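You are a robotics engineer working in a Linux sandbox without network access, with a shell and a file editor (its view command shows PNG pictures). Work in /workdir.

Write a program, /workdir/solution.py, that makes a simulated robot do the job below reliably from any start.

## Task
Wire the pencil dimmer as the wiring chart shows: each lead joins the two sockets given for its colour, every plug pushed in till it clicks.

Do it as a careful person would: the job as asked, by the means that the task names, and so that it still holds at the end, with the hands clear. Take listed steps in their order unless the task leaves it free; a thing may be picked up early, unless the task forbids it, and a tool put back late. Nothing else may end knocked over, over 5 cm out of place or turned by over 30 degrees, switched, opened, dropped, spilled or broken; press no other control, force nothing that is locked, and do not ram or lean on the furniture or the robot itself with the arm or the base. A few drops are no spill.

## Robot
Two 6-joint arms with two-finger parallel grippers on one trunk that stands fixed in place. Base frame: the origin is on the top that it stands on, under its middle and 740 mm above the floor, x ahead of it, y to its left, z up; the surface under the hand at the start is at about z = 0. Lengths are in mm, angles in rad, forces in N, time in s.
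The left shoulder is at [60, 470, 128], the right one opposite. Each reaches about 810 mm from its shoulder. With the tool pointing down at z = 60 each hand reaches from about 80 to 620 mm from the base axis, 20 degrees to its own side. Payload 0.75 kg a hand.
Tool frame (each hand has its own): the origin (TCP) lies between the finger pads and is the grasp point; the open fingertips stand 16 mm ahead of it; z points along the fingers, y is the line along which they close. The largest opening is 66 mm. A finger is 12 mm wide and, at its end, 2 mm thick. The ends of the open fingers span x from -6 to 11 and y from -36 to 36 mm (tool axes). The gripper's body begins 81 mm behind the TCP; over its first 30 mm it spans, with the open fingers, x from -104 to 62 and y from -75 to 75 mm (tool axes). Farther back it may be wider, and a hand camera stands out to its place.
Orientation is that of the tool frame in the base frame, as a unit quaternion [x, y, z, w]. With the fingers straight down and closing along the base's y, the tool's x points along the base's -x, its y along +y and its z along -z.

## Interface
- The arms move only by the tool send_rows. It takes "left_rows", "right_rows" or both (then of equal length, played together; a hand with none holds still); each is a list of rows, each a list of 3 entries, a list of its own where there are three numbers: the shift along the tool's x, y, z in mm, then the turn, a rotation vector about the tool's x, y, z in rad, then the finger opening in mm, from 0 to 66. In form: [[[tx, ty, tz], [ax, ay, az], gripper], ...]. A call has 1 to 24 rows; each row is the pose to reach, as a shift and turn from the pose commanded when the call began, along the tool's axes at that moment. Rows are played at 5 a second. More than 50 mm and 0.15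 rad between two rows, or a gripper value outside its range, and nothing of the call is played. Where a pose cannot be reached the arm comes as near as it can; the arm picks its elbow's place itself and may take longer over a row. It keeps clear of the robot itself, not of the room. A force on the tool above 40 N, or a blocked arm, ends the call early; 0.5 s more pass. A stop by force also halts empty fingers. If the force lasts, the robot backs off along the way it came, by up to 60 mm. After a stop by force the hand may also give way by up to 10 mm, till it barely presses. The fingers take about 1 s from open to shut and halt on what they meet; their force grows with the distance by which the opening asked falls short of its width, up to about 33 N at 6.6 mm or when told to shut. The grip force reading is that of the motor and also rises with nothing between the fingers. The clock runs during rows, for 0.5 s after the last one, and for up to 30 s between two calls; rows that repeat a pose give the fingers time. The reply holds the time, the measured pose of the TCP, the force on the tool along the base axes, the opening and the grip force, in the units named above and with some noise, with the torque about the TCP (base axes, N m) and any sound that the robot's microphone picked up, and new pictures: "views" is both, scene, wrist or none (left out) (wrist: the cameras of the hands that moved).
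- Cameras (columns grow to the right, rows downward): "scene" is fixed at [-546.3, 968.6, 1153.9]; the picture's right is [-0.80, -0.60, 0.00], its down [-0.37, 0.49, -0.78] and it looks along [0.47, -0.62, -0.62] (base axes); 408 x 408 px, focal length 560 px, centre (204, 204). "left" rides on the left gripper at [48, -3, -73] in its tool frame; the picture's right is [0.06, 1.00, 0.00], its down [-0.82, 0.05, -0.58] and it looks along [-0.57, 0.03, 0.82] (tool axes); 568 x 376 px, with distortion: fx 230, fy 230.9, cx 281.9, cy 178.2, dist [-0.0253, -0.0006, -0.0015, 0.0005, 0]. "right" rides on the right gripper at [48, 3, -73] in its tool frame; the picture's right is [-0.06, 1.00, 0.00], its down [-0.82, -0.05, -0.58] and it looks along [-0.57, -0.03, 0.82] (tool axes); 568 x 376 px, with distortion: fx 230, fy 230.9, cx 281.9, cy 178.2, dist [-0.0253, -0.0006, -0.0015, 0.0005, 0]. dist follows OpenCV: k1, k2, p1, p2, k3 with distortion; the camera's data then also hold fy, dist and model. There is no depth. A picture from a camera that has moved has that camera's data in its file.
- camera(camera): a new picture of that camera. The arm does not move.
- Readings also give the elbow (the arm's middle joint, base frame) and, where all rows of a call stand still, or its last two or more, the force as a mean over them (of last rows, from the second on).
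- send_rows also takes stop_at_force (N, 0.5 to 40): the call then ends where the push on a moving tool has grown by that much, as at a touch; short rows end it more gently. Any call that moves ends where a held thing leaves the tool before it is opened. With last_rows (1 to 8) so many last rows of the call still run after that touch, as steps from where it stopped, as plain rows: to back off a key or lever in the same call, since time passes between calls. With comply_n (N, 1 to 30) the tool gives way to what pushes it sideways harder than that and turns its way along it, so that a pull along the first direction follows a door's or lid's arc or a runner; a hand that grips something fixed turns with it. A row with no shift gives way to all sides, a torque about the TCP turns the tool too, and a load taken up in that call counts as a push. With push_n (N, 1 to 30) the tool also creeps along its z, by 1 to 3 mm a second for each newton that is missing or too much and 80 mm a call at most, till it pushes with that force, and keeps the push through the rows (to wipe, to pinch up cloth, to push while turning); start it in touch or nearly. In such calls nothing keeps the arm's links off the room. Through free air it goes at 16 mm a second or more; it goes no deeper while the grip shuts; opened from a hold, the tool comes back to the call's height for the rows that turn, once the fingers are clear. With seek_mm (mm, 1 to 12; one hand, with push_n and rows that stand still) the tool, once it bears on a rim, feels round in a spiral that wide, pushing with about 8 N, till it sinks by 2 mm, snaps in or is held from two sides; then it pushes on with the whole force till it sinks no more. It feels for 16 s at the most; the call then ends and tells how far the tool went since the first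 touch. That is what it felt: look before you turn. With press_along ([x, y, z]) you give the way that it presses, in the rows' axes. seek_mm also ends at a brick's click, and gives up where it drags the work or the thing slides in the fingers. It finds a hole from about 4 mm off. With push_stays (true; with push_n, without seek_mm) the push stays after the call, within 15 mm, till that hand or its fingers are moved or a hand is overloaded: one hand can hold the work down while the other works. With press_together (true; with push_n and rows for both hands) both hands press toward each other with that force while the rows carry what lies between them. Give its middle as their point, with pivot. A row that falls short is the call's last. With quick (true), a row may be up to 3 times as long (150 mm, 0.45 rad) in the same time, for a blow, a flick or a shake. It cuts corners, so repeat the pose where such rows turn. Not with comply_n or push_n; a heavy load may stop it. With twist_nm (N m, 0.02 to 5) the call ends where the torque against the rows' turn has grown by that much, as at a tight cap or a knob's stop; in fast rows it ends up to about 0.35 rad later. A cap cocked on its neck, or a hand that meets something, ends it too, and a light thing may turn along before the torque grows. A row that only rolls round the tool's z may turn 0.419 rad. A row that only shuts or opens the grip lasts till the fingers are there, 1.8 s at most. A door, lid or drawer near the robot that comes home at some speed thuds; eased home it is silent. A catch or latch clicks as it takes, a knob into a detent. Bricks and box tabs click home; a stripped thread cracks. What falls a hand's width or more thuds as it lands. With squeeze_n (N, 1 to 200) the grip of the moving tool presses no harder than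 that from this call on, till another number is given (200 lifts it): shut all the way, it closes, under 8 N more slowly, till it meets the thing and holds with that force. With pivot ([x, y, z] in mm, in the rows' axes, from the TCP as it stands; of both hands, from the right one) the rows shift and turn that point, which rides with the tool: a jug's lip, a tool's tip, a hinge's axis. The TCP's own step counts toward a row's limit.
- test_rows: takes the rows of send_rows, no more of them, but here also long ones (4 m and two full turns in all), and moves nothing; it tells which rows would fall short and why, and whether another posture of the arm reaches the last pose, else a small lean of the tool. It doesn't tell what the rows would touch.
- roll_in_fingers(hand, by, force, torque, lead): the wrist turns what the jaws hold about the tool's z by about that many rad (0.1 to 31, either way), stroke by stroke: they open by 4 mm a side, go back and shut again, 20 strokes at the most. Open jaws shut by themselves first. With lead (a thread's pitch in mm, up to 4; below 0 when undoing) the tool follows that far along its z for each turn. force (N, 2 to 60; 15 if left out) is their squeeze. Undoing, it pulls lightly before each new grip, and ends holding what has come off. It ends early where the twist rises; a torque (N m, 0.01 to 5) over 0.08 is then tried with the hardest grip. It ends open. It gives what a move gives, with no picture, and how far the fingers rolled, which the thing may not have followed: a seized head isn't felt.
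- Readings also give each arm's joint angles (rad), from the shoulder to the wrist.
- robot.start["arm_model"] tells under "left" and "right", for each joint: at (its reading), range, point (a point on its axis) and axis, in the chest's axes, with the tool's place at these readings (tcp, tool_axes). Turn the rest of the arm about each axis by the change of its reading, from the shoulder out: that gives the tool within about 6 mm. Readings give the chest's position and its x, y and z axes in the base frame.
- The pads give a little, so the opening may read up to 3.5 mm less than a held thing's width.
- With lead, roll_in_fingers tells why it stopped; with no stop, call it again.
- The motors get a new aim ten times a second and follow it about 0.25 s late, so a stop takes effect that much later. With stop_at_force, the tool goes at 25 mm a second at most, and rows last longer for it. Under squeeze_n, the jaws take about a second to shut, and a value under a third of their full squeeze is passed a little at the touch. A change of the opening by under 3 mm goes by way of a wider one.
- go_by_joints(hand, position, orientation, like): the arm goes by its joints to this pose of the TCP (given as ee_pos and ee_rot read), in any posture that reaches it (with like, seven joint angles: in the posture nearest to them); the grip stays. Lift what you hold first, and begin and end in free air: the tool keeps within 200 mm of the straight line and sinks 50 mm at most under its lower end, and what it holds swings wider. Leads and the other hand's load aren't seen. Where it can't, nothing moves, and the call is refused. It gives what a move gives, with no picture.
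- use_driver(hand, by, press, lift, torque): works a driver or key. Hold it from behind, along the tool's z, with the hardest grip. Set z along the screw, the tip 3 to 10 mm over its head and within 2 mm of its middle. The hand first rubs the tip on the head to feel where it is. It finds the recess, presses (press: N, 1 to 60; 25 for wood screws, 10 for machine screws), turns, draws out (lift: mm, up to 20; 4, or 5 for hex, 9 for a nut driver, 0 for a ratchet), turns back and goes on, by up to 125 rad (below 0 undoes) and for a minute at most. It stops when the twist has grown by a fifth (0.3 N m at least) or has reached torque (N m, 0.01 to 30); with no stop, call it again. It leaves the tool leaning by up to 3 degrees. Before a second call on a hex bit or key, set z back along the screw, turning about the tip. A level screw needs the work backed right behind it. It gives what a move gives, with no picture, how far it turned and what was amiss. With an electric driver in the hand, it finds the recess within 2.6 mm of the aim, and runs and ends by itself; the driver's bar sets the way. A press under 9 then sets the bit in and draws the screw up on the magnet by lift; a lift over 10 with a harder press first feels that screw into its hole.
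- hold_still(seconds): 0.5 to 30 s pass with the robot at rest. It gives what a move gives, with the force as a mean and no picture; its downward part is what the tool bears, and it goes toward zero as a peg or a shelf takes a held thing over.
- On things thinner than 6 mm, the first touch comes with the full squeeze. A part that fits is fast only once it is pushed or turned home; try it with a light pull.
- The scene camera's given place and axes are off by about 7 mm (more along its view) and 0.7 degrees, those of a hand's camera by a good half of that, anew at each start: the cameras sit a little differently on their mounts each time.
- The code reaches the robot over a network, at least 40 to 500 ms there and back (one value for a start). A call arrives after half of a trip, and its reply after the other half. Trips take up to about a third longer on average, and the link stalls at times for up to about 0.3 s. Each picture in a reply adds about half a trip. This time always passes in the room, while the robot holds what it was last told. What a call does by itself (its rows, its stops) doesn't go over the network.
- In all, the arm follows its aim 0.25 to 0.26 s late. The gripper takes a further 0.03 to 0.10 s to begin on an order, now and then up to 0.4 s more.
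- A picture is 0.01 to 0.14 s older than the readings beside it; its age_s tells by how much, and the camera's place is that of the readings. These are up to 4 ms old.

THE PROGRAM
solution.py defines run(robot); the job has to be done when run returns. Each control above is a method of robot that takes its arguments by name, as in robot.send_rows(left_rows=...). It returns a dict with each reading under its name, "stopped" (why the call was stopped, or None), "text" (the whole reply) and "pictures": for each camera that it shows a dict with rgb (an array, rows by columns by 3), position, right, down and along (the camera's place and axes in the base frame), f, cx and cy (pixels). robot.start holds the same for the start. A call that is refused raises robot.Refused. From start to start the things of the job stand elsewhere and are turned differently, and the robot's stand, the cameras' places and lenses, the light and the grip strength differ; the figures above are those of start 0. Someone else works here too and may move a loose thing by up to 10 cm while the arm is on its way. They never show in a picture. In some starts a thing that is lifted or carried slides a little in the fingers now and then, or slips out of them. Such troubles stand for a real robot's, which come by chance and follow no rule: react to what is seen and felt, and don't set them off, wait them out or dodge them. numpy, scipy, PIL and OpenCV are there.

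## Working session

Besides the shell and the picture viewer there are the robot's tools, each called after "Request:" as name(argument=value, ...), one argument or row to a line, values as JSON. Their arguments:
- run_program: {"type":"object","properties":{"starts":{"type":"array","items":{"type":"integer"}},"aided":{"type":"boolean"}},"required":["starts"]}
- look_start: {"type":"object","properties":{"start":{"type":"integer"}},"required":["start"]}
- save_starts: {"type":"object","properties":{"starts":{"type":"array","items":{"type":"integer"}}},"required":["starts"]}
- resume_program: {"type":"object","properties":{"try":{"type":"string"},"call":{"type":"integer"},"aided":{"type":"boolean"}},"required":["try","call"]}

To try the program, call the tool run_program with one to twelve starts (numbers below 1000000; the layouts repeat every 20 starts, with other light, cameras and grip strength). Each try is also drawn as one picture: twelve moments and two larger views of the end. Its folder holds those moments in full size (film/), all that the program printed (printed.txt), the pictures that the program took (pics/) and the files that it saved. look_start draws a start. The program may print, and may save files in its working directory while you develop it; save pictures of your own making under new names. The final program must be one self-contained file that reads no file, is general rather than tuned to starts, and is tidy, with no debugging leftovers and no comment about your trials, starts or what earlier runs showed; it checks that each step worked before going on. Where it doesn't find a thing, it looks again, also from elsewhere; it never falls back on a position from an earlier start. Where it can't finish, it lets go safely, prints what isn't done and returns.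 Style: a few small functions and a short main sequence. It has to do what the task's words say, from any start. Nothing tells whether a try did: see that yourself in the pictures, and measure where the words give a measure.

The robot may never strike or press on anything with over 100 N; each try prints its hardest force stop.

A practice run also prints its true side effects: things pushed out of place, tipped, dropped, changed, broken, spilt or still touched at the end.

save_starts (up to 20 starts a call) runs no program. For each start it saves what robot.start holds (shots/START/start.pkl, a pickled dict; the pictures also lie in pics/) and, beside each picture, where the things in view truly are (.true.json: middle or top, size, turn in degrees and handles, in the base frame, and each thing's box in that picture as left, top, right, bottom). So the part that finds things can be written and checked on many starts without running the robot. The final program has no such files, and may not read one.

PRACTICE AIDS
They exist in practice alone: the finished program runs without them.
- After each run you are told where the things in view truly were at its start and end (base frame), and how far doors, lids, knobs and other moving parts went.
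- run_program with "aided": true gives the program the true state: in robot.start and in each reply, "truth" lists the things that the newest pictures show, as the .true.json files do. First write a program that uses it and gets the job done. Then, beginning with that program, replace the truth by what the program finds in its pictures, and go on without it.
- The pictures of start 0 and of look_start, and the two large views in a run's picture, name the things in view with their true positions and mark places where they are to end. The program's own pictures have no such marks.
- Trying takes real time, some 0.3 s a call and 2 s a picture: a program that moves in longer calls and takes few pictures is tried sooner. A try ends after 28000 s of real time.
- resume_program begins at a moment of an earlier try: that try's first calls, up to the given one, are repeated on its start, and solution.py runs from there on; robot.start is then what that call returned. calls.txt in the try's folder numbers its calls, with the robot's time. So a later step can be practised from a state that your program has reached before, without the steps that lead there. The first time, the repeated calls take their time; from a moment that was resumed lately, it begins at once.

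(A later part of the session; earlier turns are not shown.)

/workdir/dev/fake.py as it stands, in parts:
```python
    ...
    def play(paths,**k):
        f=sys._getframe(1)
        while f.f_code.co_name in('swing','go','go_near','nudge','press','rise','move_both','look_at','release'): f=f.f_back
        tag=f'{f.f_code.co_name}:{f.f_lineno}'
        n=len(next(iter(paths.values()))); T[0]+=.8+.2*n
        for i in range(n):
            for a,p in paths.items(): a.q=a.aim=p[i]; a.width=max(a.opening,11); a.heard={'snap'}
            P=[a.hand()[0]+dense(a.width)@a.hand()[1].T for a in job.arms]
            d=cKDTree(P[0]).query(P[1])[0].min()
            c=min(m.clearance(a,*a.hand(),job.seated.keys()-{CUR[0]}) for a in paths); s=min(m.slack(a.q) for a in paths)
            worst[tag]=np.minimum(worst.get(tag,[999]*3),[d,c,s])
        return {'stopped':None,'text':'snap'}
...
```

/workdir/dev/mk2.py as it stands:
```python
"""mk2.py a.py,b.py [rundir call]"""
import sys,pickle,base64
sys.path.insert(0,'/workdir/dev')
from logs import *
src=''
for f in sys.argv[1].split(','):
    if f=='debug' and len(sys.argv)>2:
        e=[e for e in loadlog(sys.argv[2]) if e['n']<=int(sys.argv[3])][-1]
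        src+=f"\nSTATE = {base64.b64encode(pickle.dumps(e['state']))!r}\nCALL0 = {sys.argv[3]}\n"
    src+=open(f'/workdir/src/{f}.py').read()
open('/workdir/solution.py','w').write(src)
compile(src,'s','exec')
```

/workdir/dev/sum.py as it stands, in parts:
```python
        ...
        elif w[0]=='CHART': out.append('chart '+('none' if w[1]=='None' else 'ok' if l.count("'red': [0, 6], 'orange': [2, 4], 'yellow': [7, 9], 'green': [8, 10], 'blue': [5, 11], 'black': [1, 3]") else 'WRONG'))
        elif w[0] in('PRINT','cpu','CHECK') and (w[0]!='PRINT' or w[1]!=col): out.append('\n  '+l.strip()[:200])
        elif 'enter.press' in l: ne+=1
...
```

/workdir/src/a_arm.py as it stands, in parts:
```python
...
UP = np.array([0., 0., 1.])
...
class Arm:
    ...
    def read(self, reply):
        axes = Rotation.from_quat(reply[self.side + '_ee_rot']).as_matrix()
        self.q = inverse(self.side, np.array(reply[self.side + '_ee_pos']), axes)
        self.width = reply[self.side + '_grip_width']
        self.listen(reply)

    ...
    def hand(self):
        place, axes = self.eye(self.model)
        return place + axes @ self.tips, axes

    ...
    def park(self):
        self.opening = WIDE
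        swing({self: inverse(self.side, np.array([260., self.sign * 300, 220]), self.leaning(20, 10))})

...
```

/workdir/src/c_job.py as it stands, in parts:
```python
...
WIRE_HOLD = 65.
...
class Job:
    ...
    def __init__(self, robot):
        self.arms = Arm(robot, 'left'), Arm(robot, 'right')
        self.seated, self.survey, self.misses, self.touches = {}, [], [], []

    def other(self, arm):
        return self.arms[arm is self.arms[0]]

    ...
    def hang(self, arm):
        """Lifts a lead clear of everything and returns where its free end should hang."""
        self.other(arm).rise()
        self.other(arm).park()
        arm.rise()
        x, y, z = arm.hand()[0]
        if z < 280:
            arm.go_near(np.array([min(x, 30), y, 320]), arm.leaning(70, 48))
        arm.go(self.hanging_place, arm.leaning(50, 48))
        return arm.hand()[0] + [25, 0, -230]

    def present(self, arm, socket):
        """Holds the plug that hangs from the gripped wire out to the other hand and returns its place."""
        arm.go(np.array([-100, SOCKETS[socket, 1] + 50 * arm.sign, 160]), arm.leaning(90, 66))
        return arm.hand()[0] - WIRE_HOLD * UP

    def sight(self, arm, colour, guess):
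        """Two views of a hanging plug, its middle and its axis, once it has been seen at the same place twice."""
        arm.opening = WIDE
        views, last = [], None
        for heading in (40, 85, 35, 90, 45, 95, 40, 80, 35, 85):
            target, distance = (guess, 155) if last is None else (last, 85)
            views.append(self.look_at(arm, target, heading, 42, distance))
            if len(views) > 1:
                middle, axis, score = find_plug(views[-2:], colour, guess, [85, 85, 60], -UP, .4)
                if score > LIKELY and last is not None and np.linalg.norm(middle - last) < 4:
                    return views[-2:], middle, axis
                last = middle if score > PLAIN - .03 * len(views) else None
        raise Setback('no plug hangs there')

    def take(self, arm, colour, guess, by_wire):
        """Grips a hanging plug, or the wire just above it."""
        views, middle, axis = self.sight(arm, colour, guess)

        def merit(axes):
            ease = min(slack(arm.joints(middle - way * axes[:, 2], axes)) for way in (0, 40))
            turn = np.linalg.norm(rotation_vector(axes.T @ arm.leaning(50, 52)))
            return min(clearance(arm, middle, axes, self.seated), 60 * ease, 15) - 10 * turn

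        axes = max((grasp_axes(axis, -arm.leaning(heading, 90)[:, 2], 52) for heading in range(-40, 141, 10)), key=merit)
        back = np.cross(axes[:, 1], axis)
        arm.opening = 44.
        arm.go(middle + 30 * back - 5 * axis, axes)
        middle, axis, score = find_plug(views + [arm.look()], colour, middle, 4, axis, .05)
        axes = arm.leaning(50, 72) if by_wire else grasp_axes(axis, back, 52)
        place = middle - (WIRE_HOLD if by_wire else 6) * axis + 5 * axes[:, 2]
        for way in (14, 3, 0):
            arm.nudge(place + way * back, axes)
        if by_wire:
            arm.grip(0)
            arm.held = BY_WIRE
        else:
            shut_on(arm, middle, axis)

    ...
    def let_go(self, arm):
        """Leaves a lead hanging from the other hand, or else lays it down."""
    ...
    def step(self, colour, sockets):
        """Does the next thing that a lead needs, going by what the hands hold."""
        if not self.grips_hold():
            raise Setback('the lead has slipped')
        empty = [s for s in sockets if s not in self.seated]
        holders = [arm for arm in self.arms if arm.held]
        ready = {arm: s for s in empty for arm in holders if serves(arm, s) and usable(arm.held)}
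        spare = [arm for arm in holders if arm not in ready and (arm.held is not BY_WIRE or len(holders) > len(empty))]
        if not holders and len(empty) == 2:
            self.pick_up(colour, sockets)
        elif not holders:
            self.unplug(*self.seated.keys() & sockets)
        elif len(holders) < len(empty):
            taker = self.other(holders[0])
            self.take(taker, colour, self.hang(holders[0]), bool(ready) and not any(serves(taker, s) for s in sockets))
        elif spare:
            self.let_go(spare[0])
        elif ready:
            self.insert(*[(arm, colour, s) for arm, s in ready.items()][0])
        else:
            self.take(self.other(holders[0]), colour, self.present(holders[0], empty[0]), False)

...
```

```bash
cd /workdir && python3 - <<'E'
p='src/c_job.py'; s=open(p).read()
s=s.replace('''        """Lifts a lead clear of everything and returns where its free end should hang."""''','''        """Lifts a lead clear of everything; returns where its free end should hang, and how far off that may be."""''')
s=s.replace("return arm.hand()[0] + [25, 0, -230]","return arm.hand()[0] + [25, 0, -230], 80")
s=s.replace('''out to the other hand and returns its place."""''','''out to the other hand; returns the same as hang."""''')
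s=s.replace("return arm.hand()[0] - WIRE_HOLD * UP","return arm.hand()[0] - WIRE_HOLD * UP, 35")
s=s.replace("def sight(self, arm, colour, guess):","def sight(self, arm, colour, guess, doubt):").replace("(guess, 155)","(guess, 55 + 1.25 * doubt)").replace("guess, [85, 85, 60], -UP","guess, doubt * np.array([1, 1, .75]), -UP")
s=s.replace("def take(self, arm, colour, guess, by_wire):","def take(self, arm, colour, guess, doubt, by_wire):").replace("self.sight(arm, colour, guess)","self.sight(arm, colour, guess, doubt)\n        self.latest = arm")
s=s.replace("colour, self.hang(holders[0])","colour, *self.hang(holders[0])").replace("colour, self.present(","colour, *self.present(")
s=s.replace("self.let_go(spare[0])","self.let_go(min(spare, key=lambda arm: arm is self.latest))")
s=s.replace("self.touches = {}, [], [], []","self.touches, self.latest = {}, [], [], [], None")
open(p,'w').write(s)
E
python3 dev/fake.py | grep -A9 "^-145"; python3 dev/mk2.py a_arm,b_see,c_job,debug
```

```text
-145 time 573.5999999999996 {3: (30, 16), 5: (50, 14), 2: (40, 15), 4: (30, 16), 9: (85, 13), 11: (20, 16), 8: (30, 14), 10: (0, 14), 12: (0, 16), 6: (60, 15), 7: (45, 13), 1: (70, 13)}
   pick_up:716 [371.65   8.96   0.33]
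   grip:333 [9.61 8.96 0.25]
   sight:742 [ 8.11 19.44  0.52]
   take:763 [46.41 30.65  0.16]
   take:768 [19.3  51.02  0.21]
   insert:814 [66.12 18.05  0.17]
   present:733 [21.1  87.82  0.39]
   let_go:793 [28.46 99.83  0.43]
```

```bash
cd /workdir && sed -i 's/self.look_at(arm, target, heading, 42, distance)/self.look_at(arm, target, heading, 46, distance)/; s/else (last, 85)/else (last, 90)/' src/c_job.py && python3 dev/fake.py | grep "time\|sight\|take"; python3 dev/mk2.py a_arm,b_see,c_job,debug
```

```text
-45 time 572.3999999999996 {3: (30, 16), 5: (30, 15), 2: (40, 15), 4: (30, 16), 9: (0, 14), 11: (25, 15), 8: (30, 14), 10: (0, 14), 12: (10, 14), 6: (60, 15), 7: (45, 13), 1: (65, 15)}
   sight:742 [17.58 27.78  0.6 ]
   take:768 [22.25 50.62  0.31]
-95 time 573.5999999999997 {3: (30, 16), 5: (30, 15), 2: (40, 15), 4: (30, 16), 9: (0, 14), 11: (25, 15), 8: (30, 14), 10: (0, 14), 12: (10, 14), 6: (60, 15), 7: (45, 13), 1: (70, 13)}
   sight:742 [17.53 18.04  0.54]
   take:763 [47.74 25.34  0.19]
   take:768 [22.25 51.02  0.26]
-145 time 578.3999999999996 {3: (30, 16), 5: (50, 14), 2: (40, 15), 4: (30, 16), 9: (85, 13), 11: (20, 16), 8: (30, 14), 10: (0, 14), 12: (0, 16), 6: (60, 15), 7: (45, 13), 1: (70, 13)}
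   sight:742 [ 8.56 11.7   0.39]
   take:763 [46.41 24.17  0.16]
   take:768 [19.3  51.02  0.21]
```

```bash
cd /workdir && sed "s/worst\[tag\]=np.minimum/(tag[:5]=='sight' and (d<24 or c<20) and print(Y,round(d),round(c),i,n,[(a.side[0],a.hand()[0].round(),a.hand()[1][:,2],a.q[3:5]) for a in paths],str(job.other(a).held)[:6])); worst[tag]=np.minimum/" dev/fake.py > tmp/f2.py && python3 tmp/f2.py | grep "^-[0-9]* [0-9]" | cut -c1-170
```

```text
-45 18 90 0 5 [('r', array([ -92., -157.,  142.]), array([ 0.71,  0.2 , -0.68]), array([-0.89,  1.04]))] by its
-95 18 90 0 5 [('r', array([ -92., -157.,  142.]), array([ 0.71,  0.19, -0.68]), array([-0.87,  1.04]))] by its
-95 71 18 9 10 [('l', array([-161.,  143.,  155.]), array([ 0.59, -0.41, -0.69]), array([0.83, 0.96]))] by its
-145 9 89 0 7 [('r', array([ -87., -151.,  141.]), array([ 0.73,  0.06, -0.68]), array([-0.86,  1.19]))] by its
-145 11 91 1 7 [('r', array([-100., -151.,  143.]), array([ 0.71,  0.12, -0.69]), array([-0.84,  1.18]))] by its
-145 22 92 2 7 [('r', array([-112., -151.,  144.]), array([ 0.69,  0.18, -0.7 ]), array([-0.81,  1.17]))] by its
-145 78 12 2 3 [('l', array([-163.,  153.,  150.]), array([ 0.55, -0.46, -0.69]), array([0.81, 0.88]))] by its
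-145 71 13 9 10 [('l', array([-161.,  143.,  155.]), array([ 0.59, -0.41, -0.69]), array([0.81, 0.98]))] by its
```

```bash
cd /workdir && python3 - <<'E'
p='src/c_job.py'; s=open(p).read()
s=s.replace("(40, 85, 35, 90, 45, 95, 40, 80, 35, 85)","(50, 90, 45, 95, 55, 100, 40, 80, 45, 85)")
s=s.replace('''returns the same as hang."""
''','''returns the same as hang."""
        self.other(arm).park()
''')
open(p,'w').write(s)
E
python3 dev/fake.py | grep "time\|sight\|take\|pres"; python3 dev/mk2.py a_arm,b_see,c_job,debug
```

```text
-45 time 577.8 {3: (30, 16), 5: (30, 15), 2: (40, 15), 4: (30, 16), 9: (0, 14), 11: (25, 15), 8: (30, 14), 10: (0, 14), 12: (10, 14), 6: (60, 15), 7: (45, 13), 1: (65, 15)}
   take:769 [22.25 50.62  0.31]
-95 time 579.0 {3: (30, 16), 5: (30, 15), 2: (40, 15), 4: (30, 16), 9: (0, 14), 11: (25, 15), 8: (30, 14), 10: (0, 14), 12: (10, 14), 6: (60, 15), 7: (45, 13), 1: (70, 13)}
   take:764 [47.74 44.15  0.19]
   take:769 [22.25 51.02  0.26]
-145 time 583.4000000000001 {3: (30, 16), 5: (50, 14), 2: (40, 15), 4: (30, 16), 9: (85, 13), 11: (20, 16), 8: (30, 14), 10: (0, 14), 12: (0, 16), 6: (60, 15), 7: (45, 13), 1: (70, 13)}
   sight:743 [20.36 23.17  0.34]
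   take:764 [46.41 37.06  0.16]
   take:769 [19.3  51.02  0.21]
   present:734 [21.06 87.82  0.39]
```

Request:
run_program(
  starts=[0,2,5,6,7,13],
  aided=true,
)

```text
start 0: the program ran to its end; ended at 848 s after 648 calls; force stops 0; side effects: none; picture: runs/015_start0/film.png
truly, at the start (base frame, mm): red patch lead middle [237.0, 240.0, 15.0]; red banana plug middle [216.0, 146.0, 18.0], turned 178.0 degrees; red banana plug middle [258.0, 146.0, 18.0], turned 178.0 degrees; yellow patch lead middle [237.0, -430.0, 15.0]; yellow banana plug middle [216.0, -336.0, 18.0], turned 178.0 degrees; yellow banana plug middle [258.0, -336.0, 18.0], turned 178.0 degrees; green patch lead middle [335.0, 240.0, 15.0]; green banana plug middle [314.0, 146.0, 18.0], turned 178.0 degrees; green banana plug middle [356.0, 146.0, 18.0], turned 178.0 degrees; blue patch lead middle [335.0, -430.0, 15.0]; blue banana plug middle [314.0, -336.0, 18.0], turned 178.0 degrees; blue banana plug middle [356.0, -336.0, 18.0], turned 178.0 degrees; orange patch lead middle [433.0, 240.0, 15.0]; orange banana plug middle [412.0, 146.0, 18.0], turned 178.0 degrees; orange banana plug middle [454.0, 146.0, 18.0], turned 178.0 degrees; black patch lead middle [433.0, -430.0, 15.0]
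truly, at the end (base frame, mm): red patch lead middle [370.0, 46.0, 80.0]; red banana plug middle [304.0, 55.0, 47.0], turned 130.0 degrees; red banana plug middle [368.0, 55.0, 46.0], turned 163.0 degrees; yellow patch lead middle [345.0, -75.0, 87.0]; yellow banana plug middle [304.0, -5.0, 47.0], turned 147.0 degrees; yellow banana plug middle [304.0, -125.0, 47.0], turned 2.0 degrees; green patch lead middle [331.0, -122.0, 68.0]; green banana plug middle [304.0, -65.0, 47.0], turned -177.0 degrees; green banana plug middle [304.0, -185.0, 47.0], turned -3.0 degrees; blue patch lead middle [374.0, -235.0, 83.0]; blue banana plug middle [304.0, -245.0, 48.0], turned 14.0 degrees; blue banana plug middle [368.0, -245.0, 47.0], turned 8.0 degrees; orange patch lead middle [405.0, -121.0, 66.0]; orange banana plug middle [368.0, -65.0, 47.0], turned 154.0 degrees; orange banana plug middle [368.0, -185.0, 47.0], turned -4.0 degrees; black patch lead middle [392.0, -88.0, 76.0]

start 2: the program ran to its end; ended at 1053 s after 790 calls; force stops 0; side effects: blue patch b is still touched; picture: runs/015_start2/film.png
truly, at the start (base frame, mm): red patch lead middle [237.0, 240.0, 15.0]; red banana plug middle [216.0, 147.0, 18.0], turned 178.0 degrees; red banana plug middle [258.0, 147.0, 18.0], turned 178.0 degrees; yellow patch lead middle [237.0, -429.0, 15.0]; yellow banana plug middle [216.0, -336.0, 18.0], turned 178.0 degrees; yellow banana plug middle [258.0, -336.0, 18.0], turned 178.0 degrees; green patch lead middle [335.0, 240.0, 15.0]; green banana plug middle [314.0, 147.0, 18.0], turned 178.0 degrees; green banana plug middle [356.0, 147.0, 18.0], turned 178.0 degrees; blue patch lead middle [335.0, -430.0, 15.0]; blue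 banana plug middle [314.0, -336.0, 18.0], turned 178.0 degrees; blue banana plug middle [356.0, -336.0, 18.0], turned 178.0 degrees; orange patch lead middle [433.0, 240.0, 15.0]; orange banana plug middle [412.0, 147.0, 18.0], turned 178.0 degrees; orange banana plug middle [454.0, 147.0, 18.0], turned 178.0 degrees; black patch lead middle [433.0, -429.0, 15.0]
truly, at the end (base frame, mm): red patch lead middle [237.0, 240.0, 15.0]; red banana plug middle [216.0, 147.0, 18.0], turned 178.0 degrees; red banana plug middle [258.0, 147.0, 18.0], turned 177.0 degrees; yellow patch lead middle [346.0, -74.0, 86.0]; yellow banana plug middle [303.0, -6.0, 46.0], turned 148.0 degrees; yellow banana plug middle [303.0, -126.0, 46.0], turned 0.0 degrees; green patch lead middle [312.0, -138.0, 65.0]; green banana plug middle [303.0, -65.0, 46.0], turned 91.0 degrees; green banana plug middle [304.0, -186.0, 46.0], turned -11.0 degrees; blue patch lead middle [378.0, -231.0, 98.0]; blue banana plug middle [304.0, -246.0, 47.0], turned 15.0 degrees; blue banana plug middle [363.0, -253.0, 97.0], turned 12.0 degrees; orange patch lead middle [402.0, -121.0, 65.0]; orange banana plug middle [367.0, -65.0, 46.0], turned 150.0 degrees; orange banana plug middle [368.0, -185.0, 47.0], turned 10.0 degrees; black patch lead middle [403.0, -74.0, 67.0]

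start 5: the program ran to its end; ended at 793 s after 675 calls; force stops 0; side effects: none; picture: runs/015_start5/film.png
truly, at the start (base frame, mm): red patch lead middle [237.0, 290.0, 15.0]; red banana plug middle [216.0, 196.0, 18.0], turned 178.0 degrees; red banana plug middle [258.0, 196.0, 18.0], turned 178.0 degrees; yellow patch lead middle [237.0, -380.0, 15.0]; yellow banana plug middle [216.0, -286.0, 18.0], turned 178.0 degrees; yellow banana plug middle [258.0, -286.0, 18.0], turned 178.0 degrees; green patch lead middle [335.0, 290.0, 15.0]; green banana plug middle [314.0, 196.0, 18.0], turned 178.0 degrees; green banana plug middle [356.0, 196.0, 18.0], turned 178.0 degrees; blue patch lead middle [335.0, -380.0, 15.0]; blue banana plug middle [314.0, -286.0, 18.0], turned 178.0 degrees; blue banana plug middle [356.0, -286.0, 18.0], turned 178.0 degrees; orange patch lead middle [433.0, 290.0, 15.0]; orange banana plug middle [412.0, 196.0, 18.0], turned 178.0 degrees; orange banana plug middle [454.0, 196.0, 18.0], turned 178.0 degrees; black patch lead middle [433.0, -380.0, 15.0]
truly, at the end (base frame, mm): red patch lead middle [369.0, 107.0, 75.0]; red banana plug middle [303.0, 105.0, 46.0], turned 135.0 degrees; red banana plug middle [367.0, 106.0, 48.0], turned -153.0 degrees; yellow patch lead middle [332.0, -24.0, 66.0]; yellow banana plug middle [303.0, -75.0, 46.0], turned 134.0 degrees; yellow banana plug middle [303.0, 45.0, 46.0], turned -121.0 degrees; green patch lead middle [326.0, -83.0, 65.0]; green banana plug middle [303.0, -15.0, 46.0], turned 91.0 degrees; green banana plug middle [303.0, -135.0, 46.0], turned -14.0 degrees; blue patch lead middle [371.0, -197.0, 74.0]; blue banana plug middle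 [303.0, -195.0, 46.0], turned 68.0 degrees; blue banana plug middle [367.0, -195.0, 46.0], turned -37.0 degrees; orange patch lead middle [405.0, -71.0, 65.0]; orange banana plug middle [367.0, -15.0, 46.0], turned 150.0 degrees; orange banana plug middle [367.0, -135.0, 46.0], turned -10.0 degrees; black patch lead middle [404.0, -23.0, 68.0]

start 6: the program ran to its end; ended at 931 s after 633 calls; force stops 0; side effects: none; picture: runs/015_start6/film.png
truly, at the start (base frame, mm): red patch lead middle [237.0, 190.0, 15.0]; red banana plug middle [216.0, 96.0, 18.0], turned 178.0 degrees; red banana plug middle [258.0, 96.0, 18.0], turned 178.0 degrees; yellow patch lead middle [237.0, -480.0, 15.0]; yellow banana plug middle [216.0, -386.0, 18.0], turned 178.0 degrees; yellow banana plug middle [258.0, -386.0, 18.0], turned 178.0 degrees; green patch lead middle [335.0, 190.0, 15.0]; green banana plug middle [314.0, 96.0, 18.0], turned 178.0 degrees; green banana plug middle [356.0, 96.0, 18.0], turned 178.0 degrees; blue patch lead middle [335.0, -480.0, 15.0]; blue banana plug middle [314.0, -386.0, 18.0], turned 178.0 degrees; blue banana plug middle [356.0, -386.0, 18.0], turned 178.0 degrees; orange patch lead middle [433.0, 190.0, 15.0]; orange banana plug middle [412.0, 96.0, 18.0], turned 178.0 degrees; orange banana plug middle [454.0, 96.0, 18.0], turned 178.0 degrees; black patch lead middle [433.0, -480.0, 15.0]
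truly, at the end (base frame, mm): red patch lead middle [367.0, -10.0, 76.0]; red banana plug middle [302.0, 5.0, 46.0], turned 135.0 degrees; red banana plug middle [366.0, 5.0, 46.0], turned 169.0 degrees; yellow patch lead middle [343.0, -126.0, 85.0]; yellow banana plug middle [302.0, -55.0, 46.0], turned 138.0 degrees; yellow banana plug middle [302.0, -175.0, 46.0], turned 0.0 degrees; green patch lead middle [326.0, -182.0, 65.0]; green banana plug middle [302.0, -115.0, 46.0], turned 95.0 degrees; green banana plug middle [302.0, -235.0, 46.0], turned -19.0 degrees; blue patch lead middle [366.0, -270.0, 83.0]; blue banana plug middle [302.0, -295.0, 46.0], turned 78.0 degrees; blue banana plug middle [366.0, -295.0, 47.0], turned 39.0 degrees; orange patch lead middle [404.0, -172.0, 66.0]; orange banana plug middle [366.0, -115.0, 46.0], turned 150.0 degrees; orange banana plug middle [366.0, -235.0, 47.0], turned -18.0 degrees; black patch lead middle [393.0, -140.0, 81.0]

start 7: the program ran to its end; ended at 870 s after 741 calls; force stops 0; side effects: none; picture: runs/015_start7/film.png
truly, at the start (base frame, mm): red patch lead middle [229.0, 235.0, 15.0]; red banana plug middle [208.0, 142.0, 18.0], turned 178.0 degrees; red banana plug middle [250.0, 142.0, 18.0], turned 178.0 degrees; yellow patch lead middle [229.0, -434.0, 15.0]; yellow banana plug middle [208.0, -341.0, 18.0], turned 178.0 degrees; yellow banana plug middle [250.0, -341.0, 18.0], turned 178.0 degrees; green patch lead middle [327.0, 235.0, 15.0]; green banana plug middle [306.0, 142.0, 18.0], turned 178.0 degrees; green banana plug middle [348.0, 142.0, 18.0], turned 178.0 degrees; blue patch lead middle [327.0, -434.0, 15.0]; blue banana plug middle [306.0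, -341.0, 18.0], turned 178.0 degrees; blue banana plug middle [348.0, -341.0, 18.0], turned 178.0 degrees; orange patch lead middle [425.0, 235.0, 15.0]; orange banana plug middle [404.0, 142.0, 18.0], turned 178.0 degrees; orange banana plug middle [446.0, 142.0, 18.0], turned 178.0 degrees; black patch lead middle [425.0, -434.0, 15.0]
truly, at the end (base frame, mm): red patch lead middle [359.0, 41.0, 76.0]; red banana plug middle [295.0, 51.0, 46.0], turned 135.0 degrees; red banana plug middle [359.0, 51.0, 46.0], turned 177.0 degrees; yellow patch lead middle [337.0, -78.0, 85.0]; yellow banana plug middle [295.0, -9.0, 46.0], turned 149.0 degrees; yellow banana plug middle [295.0, -129.0, 46.0], turned 1.0 degrees; green patch lead middle [323.0, -127.0, 69.0]; green banana plug middle [295.0, -69.0, 46.0], turned 179.0 degrees; green banana plug middle [296.0, -189.0, 46.0], turned -10.0 degrees; blue patch lead middle [365.0, -252.0, 71.0]; blue banana plug middle [296.0, -249.0, 46.0], turned 10.0 degrees; blue banana plug middle [360.0, -249.0, 48.0], turned -31.0 degrees; orange patch lead middle [396.0, -121.0, 65.0]; orange banana plug middle [359.0, -69.0, 46.0], turned 151.0 degrees; orange banana plug middle [360.0, -189.0, 46.0], turned -3.0 degrees; black patch lead middle [390.0, -86.0, 75.0]

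start 13: the program ran to its end; ended at 678 s after 541 calls; force stops 0; side effects: none; picture: runs/015_start13/film.png
truly, at the start (base frame, mm): red patch lead middle [237.0, 240.0, 15.0]; red banana plug middle [216.0, 146.0, 18.0], turned 178.0 degrees; red banana plug middle [258.0, 146.0, 18.0], turned 178.0 degrees; yellow patch lead middle [237.0, -430.0, 15.0]; yellow banana plug middle [216.0, -336.0, 18.0], turned 178.0 degrees; yellow banana plug middle [258.0, -336.0, 18.0], turned 178.0 degrees; green patch lead middle [335.0, 240.0, 15.0]; green banana plug middle [314.0, 146.0, 18.0], turned 178.0 degrees; green banana plug middle [356.0, 146.0, 18.0], turned 178.0 degrees; blue patch lead middle [335.0, -430.0, 15.0]; blue banana plug middle [314.0, -336.0, 18.0], turned 178.0 degrees; blue banana plug middle [356.0, -336.0, 18.0], turned 178.0 degrees; orange patch lead middle [433.0, 240.0, 15.0]; orange banana plug middle [412.0, 146.0, 18.0], turned 178.0 degrees; orange banana plug middle [454.0, 146.0, 18.0], turned 178.0 degrees; black patch lead middle [433.0, -430.0, 15.0]
truly, at the end (base frame, mm): red patch lead middle [367.0, 49.0, 76.0]; red banana plug middle [303.0, 55.0, 46.0], turned 134.0 degrees; red banana plug middle [367.0, 55.0, 46.0], turned 178.0 degrees; yellow patch lead middle [344.0, -75.0, 86.0]; yellow banana plug middle [303.0, -5.0, 46.0], turned 146.0 degrees; yellow banana plug middle [303.0, -125.0, 46.0], turned 0.0 degrees; green patch lead middle [331.0, -123.0, 68.0]; green banana plug middle [303.0, -65.0, 46.0], turned 179.0 degrees; green banana plug middle [303.0, -185.0, 46.0], turned -12.0 degrees; blue patch lead middle [368.0, -238.0, 79.0]; blue banana plug middle [303.0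, -245.0, 46.0], turned 9.0 degrees; blue banana plug middle [367.0, -245.0, 46.0], turned 16.0 degrees; orange patch lead middle [404.0, -121.0, 66.0]; orange banana plug middle [367.0, -65.0, 46.0], turned 150.0 degrees; orange banana plug middle [367.0, -185.0, 46.0], turned -11.0 degrees; black patch lead middle [393.0, -89.0, 82.0]
```

```bash
cd /workdir; sed -i "s/ in('PRINT','cpu','CHECK') and (w\[0\]!='PRINT' or w\[1\]!=col)/ in('PRINT','cpu') and (w[0]!='PRINT' or w[1] not in (col,'CHECK'))/" dev/sum.py; python3 dev/sum.py 15
```

```text
015_start0 chart ok 
  orange: |26 .98 .88 .76 .93 |65 1.13 1.14 1.17 |82 1.22 e1p2 SNAP |101 1.08 e1p2 SNAP 
  black: |121 .90 .87 1.02 1.13 |134 1.09 1.35 1.23 |151 1.16 e1p2 SNAP |170 1.12 e1p1 SNAP 
  green: |189 1.24 1.21 1.07 1.15 |202 .92 1.16 1.17 |219 1.14 e1p2 SNAP |238 .96 e1p2 SNAP 
  yellow: |258 .98 .89 .89 1.00 |271 1.03 1.15 1.16 |288 1.20 e1p1 SNAP |306 1.17 e1p1 SNAP 
  blue: |325 1.04 1.02 .93 1.07 |338 .97 1.04 1.03 |355 .97 **the plug has shifted in the fingers** |362 1.00 e1p1 SNAP |379 .72 .70 .71 |393 |395 .72 **the plug has shifted in the fingers** |404 |408 |423 POP .90 .95 .97 |439 .97 e1p3 SNAP |459 .71 .72 .70 |473 |475 .97 **the plug has shifted in the fingers** |484 .83 e1p5 SNAP 
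  red: |510 1.28 1.10 1.12 1.15 |549 .99 1.27 1.24 1.26 |568 1.21 e1p2 SNAP |587 1.32 1.23 1.19 |601 |603 1.21 e1p1 SNAP 1.16 1.03 1.14 1.14 1.04 .86 .90 .91 .74 .64 .99 .90 
  cpu 79.58910497000001
015_start13 chart none chart ok 
  orange: |29 .92 .96 .77 .88 |68 1.20 1.21 1.22 |85 1.15 e1p2 SNAP |104 1.08 e1p1 SNAP 
  black: |123 1.13 1.11 1.05 1.19 |136 .93 1.28 1.26 |153 1.11 e1p2 SNAP |172 1.13 e2p2 SNAP 
  green: |199 1.19 1.18 1.07 1.09 |212 .96 1.28 1.28 1.26 |231 1.06 e1p2 SNAP |250 .96 e1p3 SNAP 
  yellow: |271 .99 .93 .87 1.02 |284 .92 1.04 1.03 |301 1.12 e1p1 SNAP |319 1.21 e1p1 SNAP 
  blue: |338 1.15 1.14 1.01 1.16 |351 .81 .98 .98 |368 1.01 e2p1 SNAP |393 .85 .86 .84 |407 |409 .96 e1p2 SNAP 
  red: |429 1.26 1.18 1.09 1.09 |442 .92 1.30 1.23 1.26 |461 1.18 e1p1 SNAP |479 1.18 1.22 1.12 |493 |495 1.10 e1p2 SNAP 1.13 1.05 1.07 1.17 1.04 .89 .86 1.00 .77 .77 .95 .85 
  cpu 75.488351243
015_start2 chart none chart ok 
  orange: |29 .98 .92 .78 .96 |68 1.09 1.09 1.10 |85 1.13 e1p2 SNAP |104 .96 **the pin does not find the hole** |148 1.03 **the plug has shifted in the fingers** |157 1.00 e1p2 SNAP 
  black: |177 .89 .90 .98 1.08 |216 .98 1.31 1.27 |233 1.17 e1p5 SNAP |258 1.09 e1p2 SNAP 
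  green: |278 1.21 1.18 1.04 1.12 |291 .89 1.11 1.12 |308 1.13 **the plug has shifted in the fingers** |315 1.16 e1p2 SNAP |334 .98 e1p3 SNAP 
  yellow: |355 .99 .88 .88 .93 |394 .94 1.06 1.06 |411 1.11 e1p2 SNAP |430 1.06 **the plug has shifted in the fingers** |439 1.13 e1p2 SNAP 
  blue: |459 1.00 .99 .89 1.05 |498 .86 1.03 1.01 |515 .96 e1p2 SNAP |534 .69 .71 .70 |548 |550 .82 **the plug has shifted in the fingers** |559 .85 **the plug has shifted in the fingers** |568 |572 |587 POP .82 .96 .99 |603 .87 e1p6 SNAP |629 .78 .76 .71 |643 |645 .90 **the plug has shifted in the fingers** |654 .89 **the pin does not find the hole** |698 .84 **the pin does not find the hole** |742 .81 **the plug does not click** |785 .56 **the plug has shifted in the fingers** 
  PRINT EXC       ^^^^^^^^^^^^^^^^^^^^^^^^^^^^^^ 
  cpu 65.923962476
015_start5 chart ok 
  orange: |26 1.07 1.03 .83 1.02 |65 .99 1.02 .96 |82 1.15 e1p2 SNAP |101 .98 e1p2 SNAP 
  black: |121 .84 .82 .96 1.07 |134 1.05 1.34 1.20 |151 1.01 **the pin does not find the hole** |193 1.14 e1p2 SNAP |211 1.10 **the plug has shifted in the fingers** |220 1.07 e1p4 SNAP 
  green: |246 1.19 1.16 1.00 1.11 |285 .95 1.04 1.05 |302 1.23 e1p1 SNAP |320 1.00 e1p2 SNAP 
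  yellow: |340 .98 .82 .82 .86 |353 .80 1.06 1.05 1.03 |372 |377 .93 .91 .91 |391 1.10 e1p2 SNAP |410 .96 e1p1 SNAP 
  blue: |429 .97 .95 .86 1.01 |442 1.22 1.13 1.08 |459 .93 **the plug has shifted in the fingers** |466 .90 e1p1 SNAP |483 .70 .68 .68 |497 |499 .81 **the plug has shifted in the fingers** |508 .86 e1p6 SNAP 
  red: |535 1.18 1.15 1.11 1.17 |574 .77 1.08 1.13 1.11 |593 1.19 e1p2 SNAP |612 1.21 1.28 1.10 |626 |628 1.19 e1p3 SNAP 1.07 .92 1.08 .92 .88 .79 .80 .81 .80 .66 .91 .81 
  cpu 81.316436918
015_start6 chart none chart ok 
  orange: |29 .98 .90 .76 .94 |68 1.09 1.12 1.11 |85 1.16 e2p2 SNAP |111 1.05 e1p5 SNAP 
  black: |137 .97 .89 .99 1.12 |150 1.01 1.34 1.31 1.17 |169 1.09 e3p2 SNAP |202 1.04 e1p2 SNAP 
  green: |222 1.20 1.18 1.04 1.12 |235 1.07 1.11 1.11 |252 1.15 e1p2 SNAP |271 1.03 e1p2 SNAP 
  yellow: |291 1.01 .87 .87 .94 |304 .88 1.11 1.10 |321 1.07 e1p2 SNAP |340 1.07 e1p2 SNAP 
  blue: |360 1.04 .99 .94 1.09 |373 .90 1.04 1.06 |390 1.07 **the plug has shifted in the fingers** |397 .89 e2p2 SNAP |422 .75 .69 .74 |436 |438 .96 **the plug has shifted in the fingers** |447 .93 e1p2 SNAP 
  red: |467 1.27 1.17 1.10 1.14 |506 .87 1.09 1.13 1.15 |525 1.19 **the plug has shifted in the fingers** |532 1.23 e1p2 SNAP |550 1.18 1.25 1.14 |564 |566 1.13 e4p2 SNAP 1.12 .97 1.03 1.04 .95 .86 .88 .87 .78 .68 .99 .90 
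  cpu 78.44535466500001
015_start7 chart none chart ok 
  orange: |29 .88 .79 .71 .81 |68 1.18 1.18 1.20 |85 1.09 e1p2 SNAP |104 1.09 e1p1 SNAP 
  black: |123 1.15 1.12 1.09 1.22 |136 .89 1.06 1.07 |153 1.19 e1p3 SNAP |173 1.19 e1p1 SNAP 
  green: |192 1.18 1.16 1.05 1.08 |205 1.06 1.24 1.22 |222 1.04 e1p2 SNAP |241 1.00 e1p2 SNAP 
  yellow: |261 1.00 .94 .89 .99 |274 .95 1.00 1.00 |291 1.10 e1p2 SNAP |310 1.20 e1p1 SNAP 
  blue: |329 1.18 1.15 1.06 1.19 |342 .77 .83 .88 |359 1.13 e1p1 SNAP |377 .76 .74 .79 |391 |393 1.07 **the pin does not find the hole** |437 .97 **the pin does not find the hole** |481 .77 **the plug has shifted in the fingers** |490 |494 |509 POP .86 .87 .86 |525 1.02 **the plug has shifted in the fingers** |532 1.17 e1p1 SNAP |549 .94 .91 .86 |563 |565 1.07 **the plug has shifted in the fingers** |574 1.02 e2p3 SNAP 
  red: |602 1.23 1.22 1.08 1.08 |641 .80 1.32 1.28 1.30 |660 1.16 e1p2 SNAP |679 1.13 1.18 1.13 |693 |695 1.06 e1p2 SNAP 1.05 1.04 1.11 1.15 .99 .92 .86 1.04 .77 .84 1.01 .89 
  cpu 78.359922693
```

View /workdir/runs/015_start13/film.png

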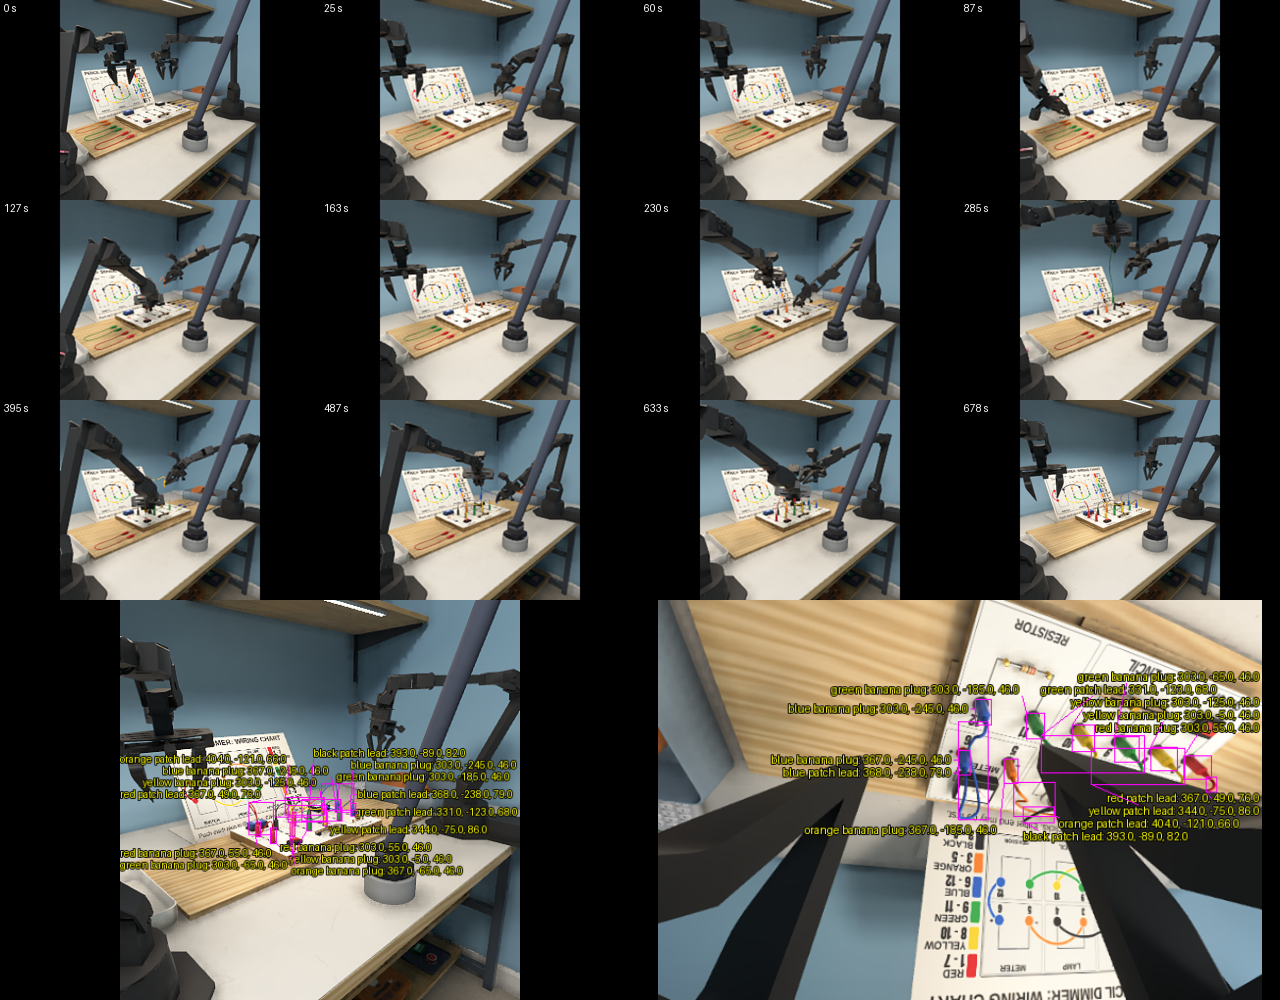

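```bash
cd /workdir && cat > dev/n.sh <<'E'
#!/bin/bash
# n.sh RUN START FROM TO
awk -v a=$3 -v b=$4 '$1 ~ /^[0-9]+$/ {n=$1+0} n>=a && n<=b' /workdir/runs/$(printf %03d $1)_start$2/notes.txt | sed -E 's/^([0-9]+) [a-z_]+\./\1 /; s/_step\.//' | tr -s ' ' | cut -c1-${5:-170}
E
chmod +x dev/n.sh; dev/n.sh 15 7 592 602; dev/n.sh 15 5 640 648; grep CHECK runs/015_start7/notes.txt | cut -c13- | paste - - - -;  grep CHECK runs/015_start5/notes.txt | cut -c13- | paste - - - -; dev/n.sh 15 7 384 420
```

```text
592 enter.press R 701.1 [ 35.3 -142.5 26.4] lag [-14 16 13 -20 -1 0] F [5 5 8] w 10.9
593 enter.press R 701.9 [ 35.4 -142.7 22.6] lag [-13 15 13 -25 -2 6] F [5 5 7] w 10.9
594 push_home.press R 702.7 [ 35.7 -142.5 16.9] lag [-11 27 11 -23 -2 1] F [ 0 0 17] w 10.9
595 push_home.press R 703.5 [ 35.3 -142.6 16.2] lag [ -8 30 16 -23 -13 8] F [ 0 3 16] w 10.9
596 push_home.press R 704.2 [ 35.4 -142.8 15.6] lag [ -7 32 20 -23 -17 5] F [ 0 0 24] w 10.9 heard: snap
597 step.insert R 705.0 [ 36.1 -142.4 17.1] lag [ 0 2 0 -8 -2 -3] F [-3 -3 1] w 10.9
598 release.grip R 706.9 [ 35.6 -142.3 16.9] lag [-1 2 0 -3 -1 -6] F [-2 -1 -1] w 27.8
599 go_near.go R 707.9 [ 13.4 -182.4 48.6] lag [-11 -19 10 -23 1 13] F [11 5 -4] w 27.8
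600 go_near.go R 709.0 [ 13. -182.5 132.5] lag [ 3 -16 -15 -26 5 22] F [ 0 1 -9] w 27.8
601 park L 711.8 [-66.6 398. 168.2] lag [ 5 -5 7 2 5 -6] F [ 8 -8 4] w 66.0
602 park R 714.6 [ -73.9 -199.8 166.5] lag [ 4 13 -12 -8 9 6] F [-6 -8 -9] w 65.8
STEP red [1, 2, 3, 4, 5, 7, 8, 9, 10, 11] [None, None]
640 enter.press L 760.3 [ 33.7 144.2 21.2] lag [ 6 22 10 5 2 0] F [ 5 -5 6] w 10.9
641 push_home.press L 761.1 [ 33.9 144.1 17.1] lag [ 4 32 11 17 -3 -6] F [-1 -1 12] w 11.1
642 push_home.press L 761.9 [ 33.7 144.7 16.2] lag [ 3 39 16 18 -7 -8] F [ 2 -3 14] w 11.1
643 push_home.press L 762.7 [ 33.9 145.2 15.3] lag [ 2 44 20 18 -9 -5] F [ 0 0 16] w 11.1 heard: snap
644 step.insert L 763.5 [ 34.2 144.8 16.5] lag [ 0 2 0 11 -1 -8] F [ 2 1 -1] w 10.9
645 release.grip L 764.4 [ 33.9 143.9 16.9] lag [ 4 2 -1 25 0 -20] F [ 3 -1 -1] w 27.9
646 go_near.go L 765.4 [ 13.7 185.2 46.7] lag [ 5 -20 9 -2 3 5] F [ 7 -9 -5] w 27.9
647 go_near.go L 766.8 [ 12.4 187. 129.1] lag [ -1 -13 -16 16 8 -8] F [ 1 -1 -8] w 27.9
648 park L 769.6 [-86.1 340.7 163.4] lag [ 3 -5 -14 3 9 -2] F [ 2 0 -8] w 65.9
3 1.05 [-0.5 -1.   8.7]	5 1.04 [0.1 0.4 8.4]	2 1.11 [-0.   0.   6.1]	4 1.15 [ 0.3 -1.7  7. ]
9 0.99 [0.4 0.5 7.2]	11 0.92 [0.8 0.4 8.6]	8 0.86 [0.2 0.  7.8]	10 1.04 [0.1 0.1 9.1]
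12 0.77 [ 0.7 -0.2  9.7]	6 0.84 [ 1.5 -0.7 11.9]	7 1.01 [-0.8 -0.7  8.4]	1 0.89 [-1.9  0.4  7.9]
3 1.07 [0.2 0.2 8.4]	5 0.92 [-1.8  0.5  8.6]	2 1.08 [-3.1  0.4  7.8]	4 0.92 [-0.7 -0.7 13.3]
9 0.88 [-1.1 -0.3  8.3]	11 0.79 [-1.1 -0.7  6.5]	8 0.8 [-0.7  1.   6.9]	10 0.81 [-1.2 -1.1  8.2]
12 0.8 [-2.7  2.4 10.1]	6 0.66 [-3.3  2.5 14.5]	7 0.91 [-1.3 -0.8 10.1]	1 0.81 [-1.8 -1.7  6. ]
384 go_near.go R 486.2 [-147.1 -143.9 149.3] lag [-6 -5 5 11 -9 -8] F [1 9 7] w 65.8
385 sight.look_at LOOK R moved [ 0.6 -0.3 -0.4]
 FIND [383, 385] blue 0.74 [-95.3 -92.8 98.8] [ 10 8 -99] err [ 1. -1.4 0.2] ang [7.2 0.6]
386 take.go R 488.5 [-121.5 -105.4 105.2] lag [1 8 8 4 0 2] F [3 2 7] w 43.7
387 step.take LOOK R moved [ 0.6 -0.1 -0.9]
 FIND [383, 385, 387] blue 0.79 [-93.9 -92.9 98.5] [ 12 4 -99] err [ 1.7 -0.9 0.5] ang [7.1 1. ]
388 take.nudge R 489.6 [-103.4 -97.8 99.5] lag [-12 7 -15 17 -19 -26] F [ -3 -11 -1] w 43.7
389 take.nudge R 490.4 [-93.1 -91.6 102.6] lag [-12 5 -11 15 -22 -18] F [ -2 -10 -2] w 43.7
390 take.nudge R 491.2 [-90.7 -90.5 102. ] lag [ -9 -11 -8 11 -17 -10] F [-3 -4 -7] w 43.7
391 shut_on.grip R 492.6 [-90. -90.2 102.4] lag [ -3 -9 -6 6 -10 -3] F [-3 -3 -4] w 11.2
STEP blue [1, 2, 3, 4, 7, 8, 9, 10, 11] ['by its wire', (52, array([ 5.7, -0. , -2. ]))]
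392 release.grip L 494.4 [-101.5 -99.7 161.8] lag [ 2 4 -1 -4 -3 -4] F [ 1 -2 0] w 27.8
393 go_near.go L 495.4 [-100.8 -50. 170.3] lag [ 3 -34 15 -15 0 11] F [ 6 -18 -1] w 27.8
STEP blue [1, 2, 3, 4, 7, 8, 9, 10, 11] [None, (52, array([ 5.7, -0. , -2. ]))]
394 insert.move_both R 499.0 [ 34.7 -142.7 120.5] lag [ -2 8 11 -3 -12 0] F [2 1 7] w 11.2
394 insert.move_both L 499.0 [ 22. -17.7 153.4] lag [ 1 12 -11 -15 4 12] F [-7 20 -5] w 27.8
395 measure_grip.go R 500.1 [ 36.2 -143.6 81.7] lag [-1 14 9 3 -6 -5] F [ 3 -1 6] w 11.2
396 insert.measure_grip LOOK R moved [ 0.8 -0.2 -0.9]
397 measure_grip.go R 501.0 [ 36.7 -144.3 62. ] lag [ -2 19 8 8 1 -12] F [ 3 -1 6] w 11.2
398 insert.measure_grip LOOK R moved [ 1.1 -0.2 -1.5]
 FIND [396, 398] blue 1.07 [ 35.1 -149.4 57.2] [ 0 -3 -100] err [ 2.4 -0.2 0.8] ang [-1.6 1.2]
399 enter.nudge R 502.2 [ 37.3 -147.1 47. ] lag [ -7 17 11 16 6 -18] F [2 2 6] w 11.2
400 enter.nudge R 503.1 [ 36.9 -145.9 40.7] lag [ -1 13 11 11 -1 -15] F [2 2 6] w 11.2
401 enter.nudge R 503.8 [ 36.7 -146.4 35.4] lag [-1 13 10 0 3 -8] F [3 2 7] w 11.2
402 enter.nudge R 504.6 [ 35.7 -146.8 31.8] lag [ -2 15 5 -10 6 1] F [3 1 6] w 11.2
403 enter.press R 505.7 [ 36.1 -146.4 28.8] lag [-1 17 7 0 -3 -4] F [-2 2 5] w 11.2
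404 enter.press R 506.5 [ 36.7 -145.7 28.6] lag [ -2 30 12 8 -5 -21] F [-2 -1 13] w 11.2
405 enter.press R 507.4 [ 38. -144.4 28.2] lag [ -2 33 15 -6 -12 -9] F [ 0 3 16] w 10.9
406 enter.nudge R 508.4 [ 35.7 -145.6 43.4] lag [ 3 -18 -8 -6 -14 5] F [-1 -2 -9] w 10.9
407 enter.nudge R 509.2 [ 36.1 -145.9 39.2] lag [ 0 14 12 11 -1 -14] F [3 0 6] w 10.9
408 enter.nudge R 510.0 [ 35.1 -145.1 34.6] lag [-4 13 8 -7 5 -2] F [2 2 6] w 10.9
409 enter.nudge R 510.8 [ 34.8 -145.4 31.5] lag [ -5 13 7 9 2 -15] F [-1 2 5] w 10.9
410 enter.press R 511.6 [ 35.9 -145.2 28.2] lag [-4 14 10 -1 -1 -7] F [2 2 8] w 10.9
411 enter.press R 512.4 [ 36.6 -144.6 28.1] lag [ -4 25 9 -21 -10 8] F [ 1 1 13] w 10.9
412 enter.press R 513.2 [ 37.7 -143.5 27.7] lag [ -4 30 13 -24 -15 7] F [-1 2 18] w 10.9
413 enter.nudge R 514.2 [ 34.7 -145.6 44.1] lag [ 2 -13 -10 -7 -11 5] F [-2 -2 -8] w 10.9
414 enter.nudge R 515.0 [ 35.6 -144.8 39.8] lag [ -1 14 11 6 2 -11] F [3 0 7] w 10.9
415 enter.nudge R 515.7 [ 35.4 -145.3 34.2] lag [-4 11 9 -6 2 3] F [2 2 7] w 10.9
416 enter.nudge R 516.5 [ 34.8 -145.6 31.6] lag [-2 13 8 -2 4 -3] F [3 2 6] w 10.9
417 enter.press R 517.3 [ 35.1 -144.9 27.7] lag [-8 16 10 -3 6 -2] F [1 3 7] w 10.9
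418 enter.press R 518.1 [ 36. -144.2 27.7] lag [ -6 26 12 -11 -4 -2] F [ 2 0 14] w 10.9
419 enter.press R 518.9 [ 36.4 -143.4 27.3] lag [ -7 33 13 -17 -8 -3] F [-3 0 18] w 10.9
420 enter.nudge R 519.9 [ 34.9 -145.5 43.6] lag [ -4 -13 -8 -4 -4 -3] F [-2 -1 -8] w 10.9
```

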